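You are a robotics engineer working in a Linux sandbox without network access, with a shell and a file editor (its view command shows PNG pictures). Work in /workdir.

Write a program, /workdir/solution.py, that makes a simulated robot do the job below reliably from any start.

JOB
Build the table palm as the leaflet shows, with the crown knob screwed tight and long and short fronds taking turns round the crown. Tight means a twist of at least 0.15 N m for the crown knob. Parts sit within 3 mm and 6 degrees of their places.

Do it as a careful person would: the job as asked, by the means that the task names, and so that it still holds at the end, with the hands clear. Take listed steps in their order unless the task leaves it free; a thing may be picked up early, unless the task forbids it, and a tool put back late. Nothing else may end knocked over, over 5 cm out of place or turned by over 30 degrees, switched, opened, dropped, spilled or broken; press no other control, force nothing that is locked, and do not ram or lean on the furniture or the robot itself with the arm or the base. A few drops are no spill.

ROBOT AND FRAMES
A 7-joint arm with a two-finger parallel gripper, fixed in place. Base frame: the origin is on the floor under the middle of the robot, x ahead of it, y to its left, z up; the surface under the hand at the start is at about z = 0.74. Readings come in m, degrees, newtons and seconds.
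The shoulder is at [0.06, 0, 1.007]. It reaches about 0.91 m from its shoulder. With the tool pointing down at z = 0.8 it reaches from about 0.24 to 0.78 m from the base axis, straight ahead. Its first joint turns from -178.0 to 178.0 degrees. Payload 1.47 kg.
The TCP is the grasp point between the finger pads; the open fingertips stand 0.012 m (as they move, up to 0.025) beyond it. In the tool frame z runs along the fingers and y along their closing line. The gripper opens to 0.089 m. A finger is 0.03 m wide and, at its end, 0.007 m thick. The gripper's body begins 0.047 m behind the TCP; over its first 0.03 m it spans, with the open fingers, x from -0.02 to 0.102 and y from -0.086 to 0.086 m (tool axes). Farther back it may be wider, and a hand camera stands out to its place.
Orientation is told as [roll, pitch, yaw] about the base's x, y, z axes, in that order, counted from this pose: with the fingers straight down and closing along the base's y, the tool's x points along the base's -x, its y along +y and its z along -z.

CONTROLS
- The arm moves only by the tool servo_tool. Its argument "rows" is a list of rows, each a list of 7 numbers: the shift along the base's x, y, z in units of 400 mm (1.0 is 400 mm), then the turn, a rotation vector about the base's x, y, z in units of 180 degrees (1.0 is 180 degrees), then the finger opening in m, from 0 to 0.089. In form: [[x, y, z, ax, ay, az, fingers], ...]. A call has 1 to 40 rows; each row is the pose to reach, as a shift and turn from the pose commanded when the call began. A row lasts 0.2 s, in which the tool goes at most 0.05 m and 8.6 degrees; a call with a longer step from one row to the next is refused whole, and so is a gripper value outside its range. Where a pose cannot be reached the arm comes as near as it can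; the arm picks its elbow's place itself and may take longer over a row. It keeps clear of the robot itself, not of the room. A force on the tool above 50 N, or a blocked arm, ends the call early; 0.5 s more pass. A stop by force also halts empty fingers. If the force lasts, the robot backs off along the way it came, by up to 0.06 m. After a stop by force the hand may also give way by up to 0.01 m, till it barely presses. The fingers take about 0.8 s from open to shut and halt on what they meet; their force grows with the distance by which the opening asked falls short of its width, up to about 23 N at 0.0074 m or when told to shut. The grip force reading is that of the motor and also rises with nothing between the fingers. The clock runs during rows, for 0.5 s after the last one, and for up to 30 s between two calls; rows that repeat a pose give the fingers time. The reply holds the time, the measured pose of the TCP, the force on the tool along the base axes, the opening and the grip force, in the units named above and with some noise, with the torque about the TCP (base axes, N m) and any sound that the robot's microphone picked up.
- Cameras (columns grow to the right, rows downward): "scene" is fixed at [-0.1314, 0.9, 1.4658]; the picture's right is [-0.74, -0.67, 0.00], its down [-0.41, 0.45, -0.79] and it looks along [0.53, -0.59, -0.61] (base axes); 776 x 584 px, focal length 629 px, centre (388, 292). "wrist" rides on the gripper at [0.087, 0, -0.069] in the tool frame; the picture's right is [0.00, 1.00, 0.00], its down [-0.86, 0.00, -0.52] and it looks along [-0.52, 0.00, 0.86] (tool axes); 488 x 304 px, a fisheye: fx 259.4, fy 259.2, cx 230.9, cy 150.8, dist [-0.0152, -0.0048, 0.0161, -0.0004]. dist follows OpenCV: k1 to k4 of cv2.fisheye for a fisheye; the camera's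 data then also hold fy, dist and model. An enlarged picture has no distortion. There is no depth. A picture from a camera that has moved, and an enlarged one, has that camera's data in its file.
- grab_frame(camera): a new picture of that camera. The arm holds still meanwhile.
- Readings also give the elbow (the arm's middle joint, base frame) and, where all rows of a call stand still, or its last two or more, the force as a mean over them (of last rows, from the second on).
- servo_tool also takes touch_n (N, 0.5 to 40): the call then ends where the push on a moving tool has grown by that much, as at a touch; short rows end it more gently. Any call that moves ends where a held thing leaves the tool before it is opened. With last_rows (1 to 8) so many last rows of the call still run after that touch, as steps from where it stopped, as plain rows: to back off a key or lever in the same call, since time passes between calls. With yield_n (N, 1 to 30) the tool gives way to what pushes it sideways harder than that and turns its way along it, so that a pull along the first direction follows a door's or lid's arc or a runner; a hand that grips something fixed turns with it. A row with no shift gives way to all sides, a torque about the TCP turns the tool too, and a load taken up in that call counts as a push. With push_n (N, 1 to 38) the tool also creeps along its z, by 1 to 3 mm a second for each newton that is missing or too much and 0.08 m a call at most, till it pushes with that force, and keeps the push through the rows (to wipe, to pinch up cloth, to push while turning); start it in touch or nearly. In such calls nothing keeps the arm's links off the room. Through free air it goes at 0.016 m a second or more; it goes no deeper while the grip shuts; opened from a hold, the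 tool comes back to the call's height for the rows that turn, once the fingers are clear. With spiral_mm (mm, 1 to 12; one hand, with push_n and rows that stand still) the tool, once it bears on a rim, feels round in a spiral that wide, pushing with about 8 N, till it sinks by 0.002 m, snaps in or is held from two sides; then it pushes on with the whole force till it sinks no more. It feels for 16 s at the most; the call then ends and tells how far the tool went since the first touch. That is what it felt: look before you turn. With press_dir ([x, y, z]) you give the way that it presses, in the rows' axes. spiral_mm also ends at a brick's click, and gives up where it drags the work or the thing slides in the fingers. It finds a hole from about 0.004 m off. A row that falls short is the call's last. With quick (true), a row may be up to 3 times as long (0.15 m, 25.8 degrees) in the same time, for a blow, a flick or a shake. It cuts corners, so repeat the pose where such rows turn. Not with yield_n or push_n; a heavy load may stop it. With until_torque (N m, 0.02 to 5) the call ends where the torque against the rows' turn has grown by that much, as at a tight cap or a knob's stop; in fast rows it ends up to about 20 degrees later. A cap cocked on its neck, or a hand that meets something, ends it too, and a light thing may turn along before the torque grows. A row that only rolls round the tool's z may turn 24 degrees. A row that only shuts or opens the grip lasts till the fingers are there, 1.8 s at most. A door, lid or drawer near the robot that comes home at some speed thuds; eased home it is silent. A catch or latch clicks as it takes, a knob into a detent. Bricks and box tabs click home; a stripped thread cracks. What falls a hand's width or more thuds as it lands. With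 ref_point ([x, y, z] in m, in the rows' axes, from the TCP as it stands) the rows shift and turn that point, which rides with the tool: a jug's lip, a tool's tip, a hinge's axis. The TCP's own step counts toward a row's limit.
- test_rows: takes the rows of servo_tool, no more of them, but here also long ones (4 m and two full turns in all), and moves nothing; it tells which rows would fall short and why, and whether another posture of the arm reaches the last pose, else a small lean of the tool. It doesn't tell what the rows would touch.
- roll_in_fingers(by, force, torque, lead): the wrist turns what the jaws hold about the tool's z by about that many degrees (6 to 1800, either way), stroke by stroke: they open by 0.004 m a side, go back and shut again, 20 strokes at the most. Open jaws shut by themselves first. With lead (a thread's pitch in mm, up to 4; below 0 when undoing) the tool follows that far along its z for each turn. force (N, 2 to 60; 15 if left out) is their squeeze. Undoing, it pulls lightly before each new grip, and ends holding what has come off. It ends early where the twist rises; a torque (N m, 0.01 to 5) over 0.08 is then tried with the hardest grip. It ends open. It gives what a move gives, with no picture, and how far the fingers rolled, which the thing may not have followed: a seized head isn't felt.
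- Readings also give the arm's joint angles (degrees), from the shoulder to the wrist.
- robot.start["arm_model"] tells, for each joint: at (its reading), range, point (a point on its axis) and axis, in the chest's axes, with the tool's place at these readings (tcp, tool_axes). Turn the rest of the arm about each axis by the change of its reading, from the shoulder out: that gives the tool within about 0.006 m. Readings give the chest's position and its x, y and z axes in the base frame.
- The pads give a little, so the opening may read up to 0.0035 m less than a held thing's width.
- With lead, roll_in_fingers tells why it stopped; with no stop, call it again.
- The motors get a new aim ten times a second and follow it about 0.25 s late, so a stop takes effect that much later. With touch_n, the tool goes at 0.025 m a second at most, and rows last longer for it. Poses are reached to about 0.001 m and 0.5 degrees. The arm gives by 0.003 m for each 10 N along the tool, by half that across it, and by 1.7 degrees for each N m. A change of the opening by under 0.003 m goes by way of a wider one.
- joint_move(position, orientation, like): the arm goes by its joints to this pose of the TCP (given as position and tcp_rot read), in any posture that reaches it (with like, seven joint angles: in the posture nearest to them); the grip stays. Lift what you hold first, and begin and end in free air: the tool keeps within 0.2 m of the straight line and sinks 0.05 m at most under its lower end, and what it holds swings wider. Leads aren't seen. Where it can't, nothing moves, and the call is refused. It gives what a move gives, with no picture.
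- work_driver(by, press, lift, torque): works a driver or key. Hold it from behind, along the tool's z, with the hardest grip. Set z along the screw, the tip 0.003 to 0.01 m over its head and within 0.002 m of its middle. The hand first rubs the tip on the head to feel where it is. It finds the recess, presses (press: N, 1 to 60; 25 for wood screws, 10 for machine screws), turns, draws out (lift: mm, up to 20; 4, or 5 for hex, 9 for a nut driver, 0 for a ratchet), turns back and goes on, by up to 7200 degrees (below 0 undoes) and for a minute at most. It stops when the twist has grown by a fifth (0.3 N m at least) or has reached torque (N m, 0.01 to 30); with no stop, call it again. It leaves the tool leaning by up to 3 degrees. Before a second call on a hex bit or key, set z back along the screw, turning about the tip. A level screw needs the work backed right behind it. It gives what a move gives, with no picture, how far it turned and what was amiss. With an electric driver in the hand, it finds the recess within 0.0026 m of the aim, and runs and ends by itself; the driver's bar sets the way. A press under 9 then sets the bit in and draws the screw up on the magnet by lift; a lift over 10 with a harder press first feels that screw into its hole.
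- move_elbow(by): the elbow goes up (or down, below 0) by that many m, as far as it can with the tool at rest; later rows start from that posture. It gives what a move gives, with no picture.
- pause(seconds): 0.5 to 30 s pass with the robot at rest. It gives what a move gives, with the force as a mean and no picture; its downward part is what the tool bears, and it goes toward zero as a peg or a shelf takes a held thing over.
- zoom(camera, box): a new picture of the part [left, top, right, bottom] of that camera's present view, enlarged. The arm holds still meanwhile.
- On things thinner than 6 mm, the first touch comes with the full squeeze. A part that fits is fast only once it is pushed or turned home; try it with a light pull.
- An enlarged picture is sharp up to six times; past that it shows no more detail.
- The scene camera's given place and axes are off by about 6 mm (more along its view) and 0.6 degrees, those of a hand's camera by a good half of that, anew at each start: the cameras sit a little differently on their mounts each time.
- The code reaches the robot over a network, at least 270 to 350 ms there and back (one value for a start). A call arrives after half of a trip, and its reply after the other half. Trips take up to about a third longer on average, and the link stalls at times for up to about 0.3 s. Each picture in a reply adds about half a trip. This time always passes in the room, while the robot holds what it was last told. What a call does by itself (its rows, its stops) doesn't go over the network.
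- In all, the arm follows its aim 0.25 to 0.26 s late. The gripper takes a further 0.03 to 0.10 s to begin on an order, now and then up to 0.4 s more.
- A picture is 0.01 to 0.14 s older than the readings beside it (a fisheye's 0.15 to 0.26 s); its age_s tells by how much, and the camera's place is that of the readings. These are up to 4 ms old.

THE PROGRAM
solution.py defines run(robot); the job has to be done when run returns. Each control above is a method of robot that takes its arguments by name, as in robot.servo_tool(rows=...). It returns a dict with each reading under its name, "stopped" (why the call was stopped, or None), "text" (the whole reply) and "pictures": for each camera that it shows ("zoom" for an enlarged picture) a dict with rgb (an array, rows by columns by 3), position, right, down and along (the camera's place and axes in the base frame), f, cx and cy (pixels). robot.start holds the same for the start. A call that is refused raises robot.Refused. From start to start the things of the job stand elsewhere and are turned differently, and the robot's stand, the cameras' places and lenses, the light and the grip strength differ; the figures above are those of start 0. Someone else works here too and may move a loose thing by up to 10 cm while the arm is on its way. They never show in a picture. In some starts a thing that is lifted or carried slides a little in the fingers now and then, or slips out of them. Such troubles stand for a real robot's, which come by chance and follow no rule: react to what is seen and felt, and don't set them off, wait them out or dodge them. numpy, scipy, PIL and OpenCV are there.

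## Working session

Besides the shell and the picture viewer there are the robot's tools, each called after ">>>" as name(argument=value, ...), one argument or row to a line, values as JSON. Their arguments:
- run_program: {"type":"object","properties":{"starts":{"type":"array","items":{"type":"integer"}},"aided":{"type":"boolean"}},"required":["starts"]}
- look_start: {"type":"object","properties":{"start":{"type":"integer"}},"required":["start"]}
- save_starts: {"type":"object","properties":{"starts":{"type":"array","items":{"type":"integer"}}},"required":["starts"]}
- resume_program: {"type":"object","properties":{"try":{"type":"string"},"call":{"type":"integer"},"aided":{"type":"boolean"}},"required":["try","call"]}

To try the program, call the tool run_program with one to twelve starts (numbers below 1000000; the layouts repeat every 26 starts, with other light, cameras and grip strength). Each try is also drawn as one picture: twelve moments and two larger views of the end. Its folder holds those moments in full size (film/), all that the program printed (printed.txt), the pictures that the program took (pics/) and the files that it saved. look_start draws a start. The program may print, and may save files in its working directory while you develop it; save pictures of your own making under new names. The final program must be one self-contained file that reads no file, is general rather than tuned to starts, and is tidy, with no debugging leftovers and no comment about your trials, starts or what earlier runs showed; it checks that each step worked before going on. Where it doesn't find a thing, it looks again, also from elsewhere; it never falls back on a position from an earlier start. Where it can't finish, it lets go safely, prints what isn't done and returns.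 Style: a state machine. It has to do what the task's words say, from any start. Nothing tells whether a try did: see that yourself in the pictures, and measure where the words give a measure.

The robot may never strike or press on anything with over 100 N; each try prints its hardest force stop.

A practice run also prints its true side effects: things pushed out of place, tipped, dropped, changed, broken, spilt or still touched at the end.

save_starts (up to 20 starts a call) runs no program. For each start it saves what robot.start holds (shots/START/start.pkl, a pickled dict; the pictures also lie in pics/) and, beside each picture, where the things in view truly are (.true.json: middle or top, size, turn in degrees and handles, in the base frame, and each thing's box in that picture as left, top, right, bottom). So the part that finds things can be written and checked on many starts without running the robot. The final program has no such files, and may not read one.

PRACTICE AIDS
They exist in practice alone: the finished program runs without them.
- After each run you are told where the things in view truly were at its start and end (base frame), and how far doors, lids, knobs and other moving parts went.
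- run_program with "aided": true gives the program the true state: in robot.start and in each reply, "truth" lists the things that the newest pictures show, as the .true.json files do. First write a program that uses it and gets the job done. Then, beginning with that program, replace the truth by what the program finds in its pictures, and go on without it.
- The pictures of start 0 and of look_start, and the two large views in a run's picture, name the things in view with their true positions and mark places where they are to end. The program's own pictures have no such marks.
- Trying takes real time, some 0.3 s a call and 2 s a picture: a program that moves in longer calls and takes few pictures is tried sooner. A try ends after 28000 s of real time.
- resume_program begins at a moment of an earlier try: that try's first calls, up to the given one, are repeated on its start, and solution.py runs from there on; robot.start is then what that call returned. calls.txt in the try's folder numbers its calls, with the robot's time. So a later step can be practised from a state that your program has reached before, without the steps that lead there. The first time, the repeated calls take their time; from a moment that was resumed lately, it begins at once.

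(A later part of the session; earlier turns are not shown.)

```bash
cd /workdir; wc -l src/*.py; ls dev; ls runs | tail -20
```

```text
   269 src/a_core.py
    98 src/b_view.py
   220 src/c_fit.py
   139 src/d_find.py
   365 src/e_parts.py
   119 src/f_site.py
   267 src/g_plan.py
   259 src/h_arm.py
   528 src/i_job.py
  2264 total
a.txt
b.txt
build.py
c2.py
cal0.py
cal1.py
cl.sh
col.py
core0.py
dbg.py
ed.py
ext.py
fm.py
fr_long_24.npy
fr_long_26.npy
fr_short_24.npy
fr_short_26.npy
frfit.py
inst.pkl
inst_long.pkl
inst_short.pkl
kin1.py
kin2.py
l.txt
l4.txt
lib0.py
lint.py
mont.py
mounts.pkl
nt.sh
off.py
pix.npy
pk.npy
q1.py
q2.py
q3.py
q4.py
q5.py
q6.py
r1.py
r10.py
r2.py
r3.py
r4.py
r5.py
r6.py
r7.py
r8.py
r9.py
rectlib.py
s.txt
s1.py
s2.py
s3.py
s4.py
s4.txt
scene0.pkl
scene1.pkl
scene10.pkl
scene11.pkl
scene12.pkl
scene2.pkl
scene3.pkl
scene4.pkl
scene5.pkl
scene6.pkl
scene8.pkl
scene9.pkl
shape_long_24.npy
shape_long_25.npy
shape_long_26.npy
shape_short_24.npy
site0.pkl
site1.pkl
site10.pkl
site11.pkl
site12.pkl
site2.pkl
site3.pkl
site4.pkl
site5.pkl
site6.pkl
site8.pkl
site9.pkl
sol.py
t1.py
t10.py
t11.py
t12.py
t13.py
t14.py
t2.py
t3.py
t4.py
t5.py
t6.py
t7.py
t8.py
t9.py
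tb.sh
tr.py
trace.py
v1.py
v2.py
v3.py
x_collect.py
x_ease.py
x_fronds.py
x_probe.py
015_start2
015_start4
015_start6
015_start8
015_start9
016_start10
016_start4
016_start6
017_start26
017_start27
017_start28
017_start29
017_start30
017_start31
017_start32
017_start33
017_start34
017_start35
017_start36
017_start37
```

```bash
cd /workdir; cat src/a_core.py src/b_view.py src/c_fit.py
```

```text
"""Builds the table palm: trunk, coconut ring, crown, knob, then the long and the short fronds.

Lengths are in metres and angles in degrees. A pose is a 4 x 4 matrix in the base frame.
"""
import functools
import itertools

import cv2
import numpy as np
from scipy.optimize import least_squares
from scipy.spatial import ConvexHull, cKDTree
from scipy.spatial.transform import Rotation


class Trouble(Exception):
    """A step did not work; the state machine retries it."""


class Lost(Trouble):
    """Something is not where it was; the state machine looks over the whole table again."""


# ---------------------------------------------------------------- poses

X, Y, Z = np.eye(3)
TOOL_DOWN = np.diag([-1.0, 1.0, -1.0])


def unit(v):
    v = np.asarray(v, float)
    return v / np.maximum(np.linalg.norm(v, axis=-1, keepdims=True), 1e-12)


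def heading(azimuth, rise=0.0):
    a, r = np.radians([azimuth, rise])
    return np.array([np.cos(a) * np.cos(r), np.sin(a) * np.cos(r), np.sin(r)])


def azimuth_of(v):
    return np.degrees(np.arctan2(v[1], v[0]))


def wrap(angle):
    return (angle + 180.0) % 360.0 - 180.0


def angle_between(a, b):
    return np.degrees(np.arccos(np.clip(unit(a) @ unit(b), -1, 1)))


def pose(rotation=None, place=(0, 0, 0)):
    T = np.eye(4)
    if rotation is not None:
        T[:3, :3] = rotation
    T[:3, 3] = place
    return T


def spin(rotvec):
    return cv2.Rodrigues(np.radians(np.asarray(rotvec, float)))[0]


def rotvec_of(rotation):
    return Rotation.from_matrix(rotation).as_rotvec(degrees=True)


def frame(z, x):
    """The rotation with this z axis whose x axis is nearest to x."""
    z = unit(z)
    x = unit(x - z * (x @ z))
    return np.column_stack([x, np.cross(z, x), z])


def upright(T, place):
    """The pose T set straight by the least turn and brought to this place."""
    axis = np.cross(T[:3, 2], Z)
    return pose(spin(angle_between(T[:3, 2], Z) * unit(axis)) @ T[:3, :3], place)


def inverse(T):
    return pose(T[:3, :3].T, -T[:3, :3].T @ T[:3, 3])


def apply(T, points):
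    return np.asarray(points) @ T[:3, :3].T + T[:3, 3]


def shifted(T, by):
    return pose(T[:3, :3], T[:3, 3] + by)


def gap(A, B):
    """The distance and the angle between two poses."""
    cosine = (np.trace(A[:3, :3].T @ B[:3, :3]) - 1) / 2
    return np.linalg.norm(A[:3, 3] - B[:3, 3]), np.degrees(np.arccos(np.clip(cosine, -1, 1)))


def blend(A, B, share):
    turn = spin(share * rotvec_of(B[:3, :3] @ A[:3, :3].T))
    return pose(turn @ A[:3, :3], A[:3, 3] + share * (B[:3, 3] - A[:3, 3]))


def circle(radius, z=0.0, count=48):
    a = np.linspace(0, 2 * np.pi, count, endpoint=False)
    return np.column_stack([radius * np.cos(a), radius * np.sin(a), np.full(count, z)])


def grid(xs, ys, zs):
    return np.stack(np.meshgrid(xs, ys, zs, indexing="ij"), -1).reshape(-1, 3).astype(float)


# ---------------------------------------------------------------- the arm and the hand

CAMERA = pose(frame(np.array([-0.5171, 0, 0.8559]), Y), [0.0867, 0, -0.0691])
WIDE_OPEN = 0.089


def finger_tip(opening):
    """How far the fingertips stand beyond the TCP."""
    return np.interp(opening, [0, 0.02, 0.036, 0.055, 0.075, 0.089], [0.025, 0.0247, 0.0236, 0.021, 0.0165, 0.012])


@functools.lru_cache(256)
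def hand_boxes(opening):
    """The hand as boxes in the tool frame: their lower corners and their upper corners."""
    h, tip = opening / 2, finger_tip(opening)
    finger = [(0.015, h, h + 0.007, tip - 0.039, tip),
              (0.008, h + 0.007, h + 0.014, tip - 0.040, tip - 0.007),
              (0.014, h + 0.004, h + 0.018, tip - 0.072, tip - 0.039),
              (0.009, h + 0.018, h + 0.028, tip - 0.072, tip - 0.046),
              (0.009, h + 0.028, h + 0.040, tip - 0.080, tip - 0.055),
              (0.007, 0.040, 0.054 + 0.375 * opening, -0.085, tip - 0.060)]
    body = [(-0.022, 0.031, 0.051, -0.078, -0.047), (-0.030, 0.035, 0.051, -0.115, -0.078),
            (-0.040, 0.040, 0.052, -0.200, -0.115), (-0.057, -0.030, 0.017, -0.120, -0.079),
            (0.035, 0.080, 0.008, -0.125, -0.084), (0.074, 0.103, 0.016, -0.098, -0.060)]
    boxes = [((-x, y0, z0), (x, y1, z1)) for x, a, b, z0, z1 in finger for y0, y1 in ((a, b), (-b, -a))]
    boxes += [((x0, -y, z0), (x1, y, z1)) for x0, x1, y, z0, z1 in body]
    return np.array(boxes).transpose(1, 0, 2)


@functools.lru_cache(256)
def hand_corners(opening):
    low, high = hand_boxes(opening)
    return low[:, None] + grid((0, 1), (0, 1), (0, 1)) * (high - low)[:, None]


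class Kinematics:
    """The arm's joints, as the robot describes them at the start."""

    def __init__(self, start):
        model = start["arm_model"]
        chest = pose(np.array(start["chest axes"]).T, start["chest position"])
        self.zero = np.array(model["at"])
        self.low, self.high = np.array(model["range"]).T + [[4], [-4]]
        self.points = apply(chest, model["point"])
        self.axes = unit(np.array(model["axis"]) @ chest[:3, :3].T)
        self.home = chest @ pose(np.array(model["tool_axes"]).T, model["tcp"])
        self.home[:3, :3] = frame(self.home[:3, 2], self.home[:3, 0])
        self.shoulder = self.points[1]

    def forward(self, joints):
        """The tool's pose, and a point on each joint's axis with that axis."""
        R, t = np.eye(3), np.zeros(3)
        points, axes = np.empty((7, 3)), np.empty((7, 3))
        for i, change in enumerate(joints - self.zero):
            points[i], axes[i] = R @ self.points[i] + t, R @ self.axes[i]
            R = R @ spin(self.axes[i] * change)
            t = points[i] - R @ self.points[i]
        return pose(R, t) @ self.home, points, axes

    def solve(self, goal, seed, relax=0.0):
        """Joints near the seed that reach the goal, or None. relax draws the elbow upright."""
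        joints = np.array(seed, float)
        for count in range(40):
            T, points, axes = self.forward(joints)
            turn = cv2.Rodrigues(goal[:3, :3] @ T[:3, :3].T)[0].ravel()
            error = np.r_[goal[:3, 3] - T[:3, 3], 0.3 * turn]
            pull = relax if count < 10 else 0.0
            if not pull and np.linalg.norm(error) < 2e-4:
                return joints
            J = np.vstack([np.cross(axes, T[:3, 3] - points).T, 0.3 * axes.T])
            wish = -pull * np.radians(joints) * [0, 0, 1, 0, 0.3, 0, 0]
            step = np.degrees(wish + J.T @ np.linalg.solve(J @ J.T + 1e-4 * np.eye(6), error - J @ wish))
            joints += step * min(1.0, 25 / max(np.abs(step).max(), 1e-9))
            joints[:6] = np.clip(joints[:6], self.low[:6], self.high[:6])
        return None

    def posture(self, goal):
        """A natural posture for the goal, elbow up and the wrist within its range, or None."""
        bearing = azimuth_of(goal[:3, 3] - self.shoulder)
        for swing in (0, 35, -35):
            seed = np.array([bearing - swing, 0, swing, 120, 0, 60, 0.0])
            level = self.forward(seed)[0]
            seed[6] = azimuth_of(level[:3, :3].T @ frame(level[:3, 2], goal[:3, 0])[:, 0])
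            joints = self.solve(goal, seed, relax=0.0 if swing else 0.4)
            if joints is None:
                return None
            joints[6] = wrap(joints[6])
            if self.low[6] < joints[6] < self.high[6]:
                return joints
        return None

    def strain(self, joints):
        """0 for a comfortable posture, rising to about 1 at the end of a joint or with the arm stretched out."""
        room = np.minimum(joints - self.low, self.high - joints).min()
        return max(1 - room / 15, 0) + max(1 - joints[3] / 35, 0)

    def is_easy(self, goal):
        joints = self.posture(goal)
        return joints is not None and self.strain(joints) < 0.9

    def links(self, joints):
        """Centres of balls that cover the arm from the elbow to the wrist. Near its base the arm minds itself."""
        points = self.forward(joints)[1]
        balls = np.vstack([np.linspace(points[3], points[4], 7), np.linspace(points[4], points[6], 3)[1:]])
        return balls[np.linalg.norm(balls[:, :2] - self.shoulder[:2], axis=1) > 0.165]


class Obstacles:
    """Points to keep clear of, each with a margin of its own.

    floor gives the height of the ground under points; canopy gives a height that is safe even if things were moved.
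    """
    LINK_RADIUS = 0.058

    def __init__(self, clouds, floor, canopy):
        self.points = np.vstack([points for points, _ in clouds])
        self.margins = np.concatenate([np.zeros(len(points)) + margin for points, margin in clouds])
        self.tree = cKDTree(self.points)
        self.floor, self.canopy = floor, canopy

    def within(self, centre, radius):
        near = np.linalg.norm(self.points - centre, axis=1) < radius
        return Obstacles([(self.points[near], self.margins[near]), (centre[None] - Z, 0.0)], self.floor, self.canopy)

    def hand(self, tool, opening, sweep=0.0):
        """The least distance of the hand, as it comes so far along its fingers. Its tips may go close to the ground."""
        corners = apply(tool, hand_corners(opening).reshape(-1, 3))
        heights = corners[:, 2] - self.floor(corners)
        clear = min(heights[16:].min(), max(heights[:16].min(), 6 * heights[:16].min() - 0.003), 0.03)
        x, y, z = np.float32(tool[:3, :3].T @ (self.points - tool[:3, 3]).T)
        y = np.abs(y)
        near = (z < 0.055) & (z > -0.29) & (y < 0.11) & (x < 0.135) & (x > -0.09) & ((z < -0.015) | (np.abs(x) < 0.045))
        if clear > 0 and near.any():
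            low, high = hand_boxes(opening)
            low, high = np.float32(low - sweep * Z)[high[:, 1] > 0], np.float32(high)[high[:, 1] > 0]
            beyond = [np.maximum(low[:, [i]] - v[near], v[near] - high[:, [i]]) for i, v in enumerate((x, y, z))]
            distance = np.sqrt(sum(np.maximum(b, 0) ** 2 for b in beyond)) + np.minimum(np.maximum.reduce(beyond), 0)
            clear = min(clear, (distance.min(0) - self.margins[near]).min())
        return clear

    def cloud(self, points, radius=0.0):
        distance, nearest = self.tree.query(points, distance_upper_bound=radius + 0.06)
        distance -= np.append(self.margins, 0)[nearest]
        return np.minimum(distance, points[:, 2] - self.floor(points)).min(initial=1.0) - radius

    def way_out(self, place):
        """The level direction that leads away from what stands higher than this place."""
        offsets = place - self.points
        return unit(offsets[(offsets[:, 2] < -0.04) & (np.linalg.norm(offsets[:, :2], axis=1) < 0.2)].sum(0) * [1, 1, 0])

    def hides(self, eye, target, radius):
        """The share of a ball round the target that things between it and the eye cover."""
        depth = np.linalg.norm(target - eye)
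        local = (self.points - eye) @ frame(target - eye, X + 0.1 * Y)
        local = local[(local[:, 2] > 0.02) & (local[:, 2] < depth - 0.035)]
        seen = local[:, :2] * depth / local[:, 2:]
        cells = np.floor(seen[np.linalg.norm(seen, axis=1) < radius] / radius * 3)
        return len(np.unique(cells, axis=0)) / 32


# ---------------------------------------------------------------- pictures

class CameraSetup:
    """How the wrist camera really sits on its mount, and the gains that take out its colour cast."""

    def __init__(self):
        self.mount = np.eye(4)
        self.gains = np.ones(3, np.float32)
        self.offsets = []

    def place(self, picture, tool):
        """The pose of an enlarged picture in the frame that the tool's readings are given in."""
        self.offsets.append(np.array(picture["position"]) - apply(tool, CAMERA[:3, 3]))
        return pose(frame(np.array(picture["along"]), np.array(picture["right"])), picture["position"])


class View:
    """An undistorted picture with the pose of its camera and of the hand."""

    def __init__(self, picture, camera, tool, opening):
        self.raw = np.asarray(picture["rgb"])[..., :3]
        self.size = self.raw.shape[1::-1]
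        self.focal = picture["f"]
        self.centre = np.array([picture["cx"], picture["cy"]]) - 0.5
        self.camera, self.tool, self.opening = camera, tool.copy(), opening
        self.told = camera.place(picture, tool)
        self.update()

    def update(self):
        """Takes on the camera's present calibration."""
        told = shifted(self.told, -np.median(self.camera.offsets, axis=0))
        body = pose(self.tool[:3, :3] @ CAMERA[:3, :3], told[:3, 3])
        self.pose = body @ self.camera.mount @ inverse(body) @ told
        self.eye = self.pose[:3, 3]
        self.cache = {}

    def cached(self, name, make):
        if name not in self.cache:
            self.cache[name] = make()
        return self.cache[name]

    def project(self, points):
        local = (np.asarray(points) - self.eye) @ self.pose[:3, :3]
        return local[..., :2] / np.maximum(local[..., 2:], 0.005) * self.focal + self.centre

    def rays(self, pixels):
        flat = (np.asarray(pixels, float) - self.centre) / self.focal
        return unit(np.concatenate([flat, np.ones(flat.shape[:-1] + (1,))], -1) @ self.pose[:3, :3].T)

    def on_level(self, pixels, z):
        rays = self.rays(pixels)
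        return self.eye + rays * (z - self.eye[2]) / np.minimum(rays[..., 2:], -1e-3)

    def plan(self, image, corner, step, size):
        """The image as it falls on a level plane: columns run along x from the corner, rows along y."""
        lens = np.array([[self.focal, 0, self.centre[0]], [0, self.focal, self.centre[1]], [0, 0, 1]])
        warp = lens @ self.pose[:3, :3].T @ np.column_stack([step * X, step * Y, np.array(corner) - self.eye])
        return cv2.warpPerspective(image, warp, tuple(size), flags=cv2.WARP_INVERSE_MAP | cv2.INTER_LINEAR)

    def sample(self, image, pixels):
        flat = np.float32(pixels).reshape(1, -1, 2)
        parts = [cv2.remap(image, flat[:, i:i + 30000], None, cv2.INTER_LINEAR)[0] for i in range(0, flat.shape[1], 30000)]
        return np.concatenate(parts).reshape(np.shape(pixels)[:-1] + image.shape[2:])

    def draw(self, hulls, grow=0):
        """A mask of what these convex bodies cover."""
        mask = np.zeros(self.size[::-1], np.uint8)
        if len(hulls):
            points, ends = np.vstack(hulls), np.cumsum([0] + [len(hull) for hull in hulls])
            pixels = self.project(points).clip(-9999, 9999).round().astype(np.int32)
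            ahead = np.maximum.reduceat((points - self.eye) @ self.pose[:3, 2], ends[:-1]) > 0.01
            for first, last in zip(ends[:-1][ahead], ends[1:][ahead]):
                cv2.fillConvexPoly(mask, cv2.convexHull(pixels[first:last]), 1)
        return cv2.dilate(mask, np.ones((2 * grow + 1,) * 2, np.uint8)) > 0

    @property
    def rgb(self):
        return self.cached("rgb", lambda: cv2.GaussianBlur(self.raw.astype(np.float32), (0, 0), 0.6) * self.camera.gains)

    @property
    def free(self):
        """1 where the hand is not in the way."""
        return self.cached("free", lambda: np.float32(~self.draw(apply(self.tool, hand_corners(self.opening)[:16]), 3)))

    @property
    def lit(self):
        """1 where the hand is not in the way and there is light enough to tell colours."""
        return self.cached("lit", lambda: self.free * (self.rgb.max(2) > 20))

    @property
    def tint(self):
        """Green against red and green against blue, as logarithms."""
        def make():
            red, green, blue = cv2.split(np.log(self.rgb + 6))
            return green - red, green - blue
        return self.cached("tint", make)


# ---------------------------------------------------------------- searching and fitting

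class Field:
    """A level grid over part of the table, onto which the pictures are laid."""

    def __init__(self, low, high, step):
        self.low, self.step = np.array(low[:2], float), step
        self.size = np.ceil((np.array(high[:2]) - self.low) / step).astype(int) + 1

    def places(self, z=0.0):
        xs, ys = (self.low[i] + self.step * np.arange(self.size[i]) for i in (0, 1))
        return grid(xs, ys, [z]).reshape(len(xs), len(ys), 3).transpose(1, 0, 2)

    def lay(self, views, evidence, z, least=1.0):
        """The mean, at the height z, of what the views that see a place say about it."""
        total, weight = np.zeros((2, *self.size[::-1]), np.float32)
        for view in views:
            seen = view.plan(view.free, (*self.low, z), self.step, self.size)
            total += seen * view.plan(evidence(view), (*self.low, z), self.step, self.size)
            weight += seen
        return total / np.maximum(weight, least)

    def gather(self, layers, points):
        """For every place the sum of the layers, each read at its point's offset from there."""
        total = np.zeros(self.size[::-1], np.float32)
        (w, h), offsets = self.size, np.round(np.asarray(points)[:, :2] / self.step).astype(int)
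        for layer, (i, j) in zip(layers, offsets):
            if abs(i) < w and abs(j) < h:
                total[max(0, -j):h - max(0, j), max(0, -i):w - max(0, i)] += \
                    layer[max(0, j):h + min(0, j), max(0, i):w + min(0, i)]
        return total

    def search(self, layers, points, yaws):
        """The mean score of a pattern of points at every place, and the yaw that gives it."""
        best = np.full(self.size[::-1], -np.inf, np.float32)
        turned = np.zeros(self.size[::-1], np.float32)
        for yaw in yaws:
            score = self.gather(layers, points @ spin(yaw * Z).T)
            turned[score > best] = yaw
            np.maximum(best, score, out=best)
        return best / len(points), turned

    def peaks(self, score, turned, z, apart, least):
        """The local best scores with their poses, the best first."""
        size = 2 * int(apart / self.step) + 1
        rows, columns = np.nonzero((score >= cv2.dilate(score, np.ones((size, size), np.uint8))) & (score > least))
        found = []
        for j, i in sorted(zip(rows, columns), key=lambda cell: -score[cell]):
            T = pose(spin((0 if turned is None else turned[j, i]) * Z), [*(self.low + self.step * np.array([i, j])), z])
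            if all(gap(T, other)[0] > apart for _, other in found):
                found.append((float(score[j, i]), T))
        return found


SLIDE = np.eye(6)[[0, 1]]
SHIFT = np.eye(6)[[0, 1, 2]]
FLAT = np.eye(6)[[0, 1, 5]]
LEANING = np.eye(6)[[0, 1, 2, 3, 4]]
ANYHOW = np.eye(6)


def nudged(T, change, about):
    """The pose after a shift (mm) and a turn (degrees) about a point of the thing, both in base axes."""
    turn, pivot = spin(change[3:]), apply(T, about)
    return pose(turn @ T[:3, :3], pivot + turn @ (T[:3, 3] - pivot) + change[:3] / 1000)


def loop(points):
    """A closed curve as points with their tangents."""
    return np.hstack([points, unit(np.roll(points, -1, 0) - np.roll(points, 1, 0))])


def rectangle(length, width, z=0.0, count=6):
    corners = np.array([[1, 1, 0], [-1, 1, 0], [-1, -1, 0], [1, -1, 0]]) * [length / 2, width / 2, 0] + z * Z
    return np.array([[*(a + share * (b - a)), *unit(b - a)] for a, b in zip(corners, np.roll(corners, -1, 0))
                     for share in np.linspace(0.15, 0.85, count)])


def contrast(view):
    return view.cached("contrast", lambda: np.log(view.rgb + 12))


def fit_edges(views, curves, T, freedom, reaches, image=contrast, stiffness=0.01, covers=()):
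    """Moves a thing till its curves lie on edges. Returns its pose and the share of points with an edge.

    reaches tells, round by round, how far to each side an edge is sought; covers are bodies in the way.
    """
    start, change, about = T, np.zeros(len(freedom)), curves[:, :3].mean(0)
    masks = [np.float32(view.free * ~view.draw(covers, 2)) if len(covers) else view.free for view in views]
    support = 0.0
    for reach in reaches:
        matches, in_sight = [], 0
        for view, mask in zip(views, masks):
            points = apply(T, curves[:, :3])
            pixels = view.project(points)
            along = unit(view.project(points + 0.001 * curves[:, 3:] @ T[:3, :3].T) - pixels)
            normals = along[:, ::-1] * [1, -1]
            scale = view.focal / np.linalg.norm(T[:3, 3] - view.eye)
            half = max(reach * scale, 2.0)
            offsets = np.linspace(-half, half, 2 * int(half * 1.5) + 1)
            spots = pixels[:, None] + offsets[:, None] * normals[:, None]
            step = normals[:, None] * max(0.8, 0.00015 * scale)
            rise = view.sample(image(view), spots + step) - view.sample(image(view), spots - step)
            strength = np.linalg.norm(rise.reshape(*spots.shape[:2], -1), axis=2)
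            peak = (strength * np.exp(-0.5 * (offsets / half) ** 2))[:, 1:-1].argmax(1) + 1
            a, b, c = (strength[np.arange(len(peak)), peak + k] for k in (-1, 0, 1))
            fine = np.clip((a - c) / np.minimum(2 * (a + c - 2 * b), -1e-6), -1, 1)
            seen = view.sample(mask, spots).min(1) > 0.99
            good = seen & (b > 0.035) & (b >= np.maximum(a, c))
            found = pixels + (offsets[peak] + fine * (offsets[1] - offsets[0]))[:, None] * normals
            matches.append((view, curves[good, :3], found[good], normals[good] * 1000 / scale, np.minimum(b[good] / 0.15, 1)))
            in_sight += seen.sum()
        if sum(len(match[1]) for match in matches) < 12:
            return T, 0.0

        def misses(x):
            moved = nudged(start, x @ freedom, about)
            return np.concatenate([((view.project(apply(moved, points)) - found) * normals).sum(1)
                                   for view, points, found, normals, _ in matches])

        trust = np.concatenate([match[4] for match in matches])
        for _ in range(4):
            miss = misses(change)
            J = np.column_stack([(misses(change + 0.01 * e) - miss) / 0.01 for e in np.eye(len(freedom))])
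            weight = trust / (1 + (miss / (250 * reach)) ** 2)
            change = change - np.linalg.solve(J.T @ (J * weight[:, None]) + stiffness * np.eye(len(freedom)),
                                              J.T @ (weight * miss) + stiffness * change)
        T = nudged(start, change @ freedom, about)
        support = (np.abs(misses(change)) < 500 * reach).sum() / max(in_sight, 0.3 * len(curves))
    return T, support


class Shape:
    """A thing as convex pieces, in its own frame."""

    def __init__(self, pieces):
        self.pieces = pieces
        self.points = np.vstack(pieces)
        ends = np.cumsum([0] + [len(piece) for piece in pieces])
        self.spans = [slice(a, b) for a, b in zip(ends, ends[1:])]
        self.middle = (self.points.min(0) + self.points.max(0)) / 2

    def bodies(self, T):
        points = apply(T, self.points)
        return [points[span] for span in self.spans]


class Window:
    """The part of a view round a thing, in cells of a given size, with what is seen of the thing there."""

    def __init__(self, view, shape, T, cell, image, open_to_view):
        self.view, self.shape = view, shape
        self.scale = min(np.linalg.norm(apply(T, shape.middle) - view.eye) / view.focal / cell, 1.0)
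        pixels = view.project(apply(T, shape.points)).clip(0, view.size)
        self.corner = pixels.min(0) - 6 / self.scale
        self.size = tuple((np.ptp(pixels, axis=0) * self.scale).astype(int) + 13)
        self.seen, self.care = self.cut(image), self.cut(open_to_view) > 0.8

    def cut(self, image):
        warp = np.column_stack([np.eye(2), -self.corner]) * self.scale
        return cv2.warpAffine(cv2.GaussianBlur(image, (0, 0), 0.3 / self.scale), warp, self.size)

    def render(self, T):
        canvas = np.zeros((4 * self.size[1], 4 * self.size[0]), np.uint8)
        cells = (self.view.project(apply(T, self.shape.points)) - self.corner) * self.scale
        points = (64 * cells + 24).clip(-1e5, 1e5).round().astype(np.int32)
        for span in self.shape.spans:
            cv2.fillConvexPoly(canvas, cv2.convexHull(points[span]), 255, cv2.LINE_8, 4)
        return cv2.resize(canvas, self.size, interpolation=cv2.INTER_AREA) / np.float32(255)

    def watch(self, T):
        """Limits the comparison to the thing's outline at this pose and a band round it."""
        self.band = self.care & (cv2.dilate(self.render(T), np.ones((7, 7), np.uint8)) > 0.1)

    def misses(self, T):
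        return cv2.GaussianBlur((self.render(T) - self.seen) * self.band, (0, 0), 0.8)[self.band]


def fit_outline(views, shape, T, freedom, cells, image, covers=(), stiffness=0.02, about=None):
    """Moves a thing till its outline matches an image of each view, in ever finer cells.

    Returns its pose, the overlap (0 to 1) of outline and image, and how many whole views of it there are.
    """
    about = shape.middle if about is None else about
    lever = np.linalg.norm(np.ptp(shape.points, axis=0)) / 3
    masks = [np.float32(view.lit * ~view.draw(covers, 1)) for view in views]
    start, change, windows = T, np.zeros(len(freedom)), []
    for cell in cells:
        steps = 0.4 * cell * np.abs(freedom) @ np.repeat([1000, np.degrees(1 / lever)], 3)
        windows = [Window(view, shape, T, cell, image(view), mask) for view, mask in zip(views, masks)]

        def misses(x):
            moved = nudged(start, x @ freedom, about)
            return np.concatenate([window.misses(moved) for window in windows])

        for _ in range(5):
            for window in windows:
                window.watch(T)
            if sum(window.band.sum() for window in windows) < 20:
                return T, 0.0, 0.0
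            miss = misses(change)
            J = np.column_stack([(misses(change + step) - misses(change - step)) / 2 for step in np.diag(steps)]) / steps
            weight = 1 / (1 + (miss / 0.5) ** 2)
            step = -np.linalg.solve(J.T @ (J * weight[:, None]) + np.diag(stiffness + 0.02 / steps ** 2),
                                    J.T @ (weight * miss) + stiffness * change)
            size = np.abs(step / steps).max()
            change = change + step * min(1.3, 6 / max(size, 1e-9))
            T = nudged(start, change @ freedom, about)
            if size < 0.2:
                break
    common = either = sights = 0.0
    for window in windows:
        window.watch(T)
        drawn = window.render(T)
        common += np.minimum(drawn, window.seen)[window.band].sum()
        either += np.maximum(drawn, window.seen)[window.band].sum()
        sights += drawn[window.band].sum() / max(drawn.sum(), 1)
    return T, common / max(either, 1), sights
```

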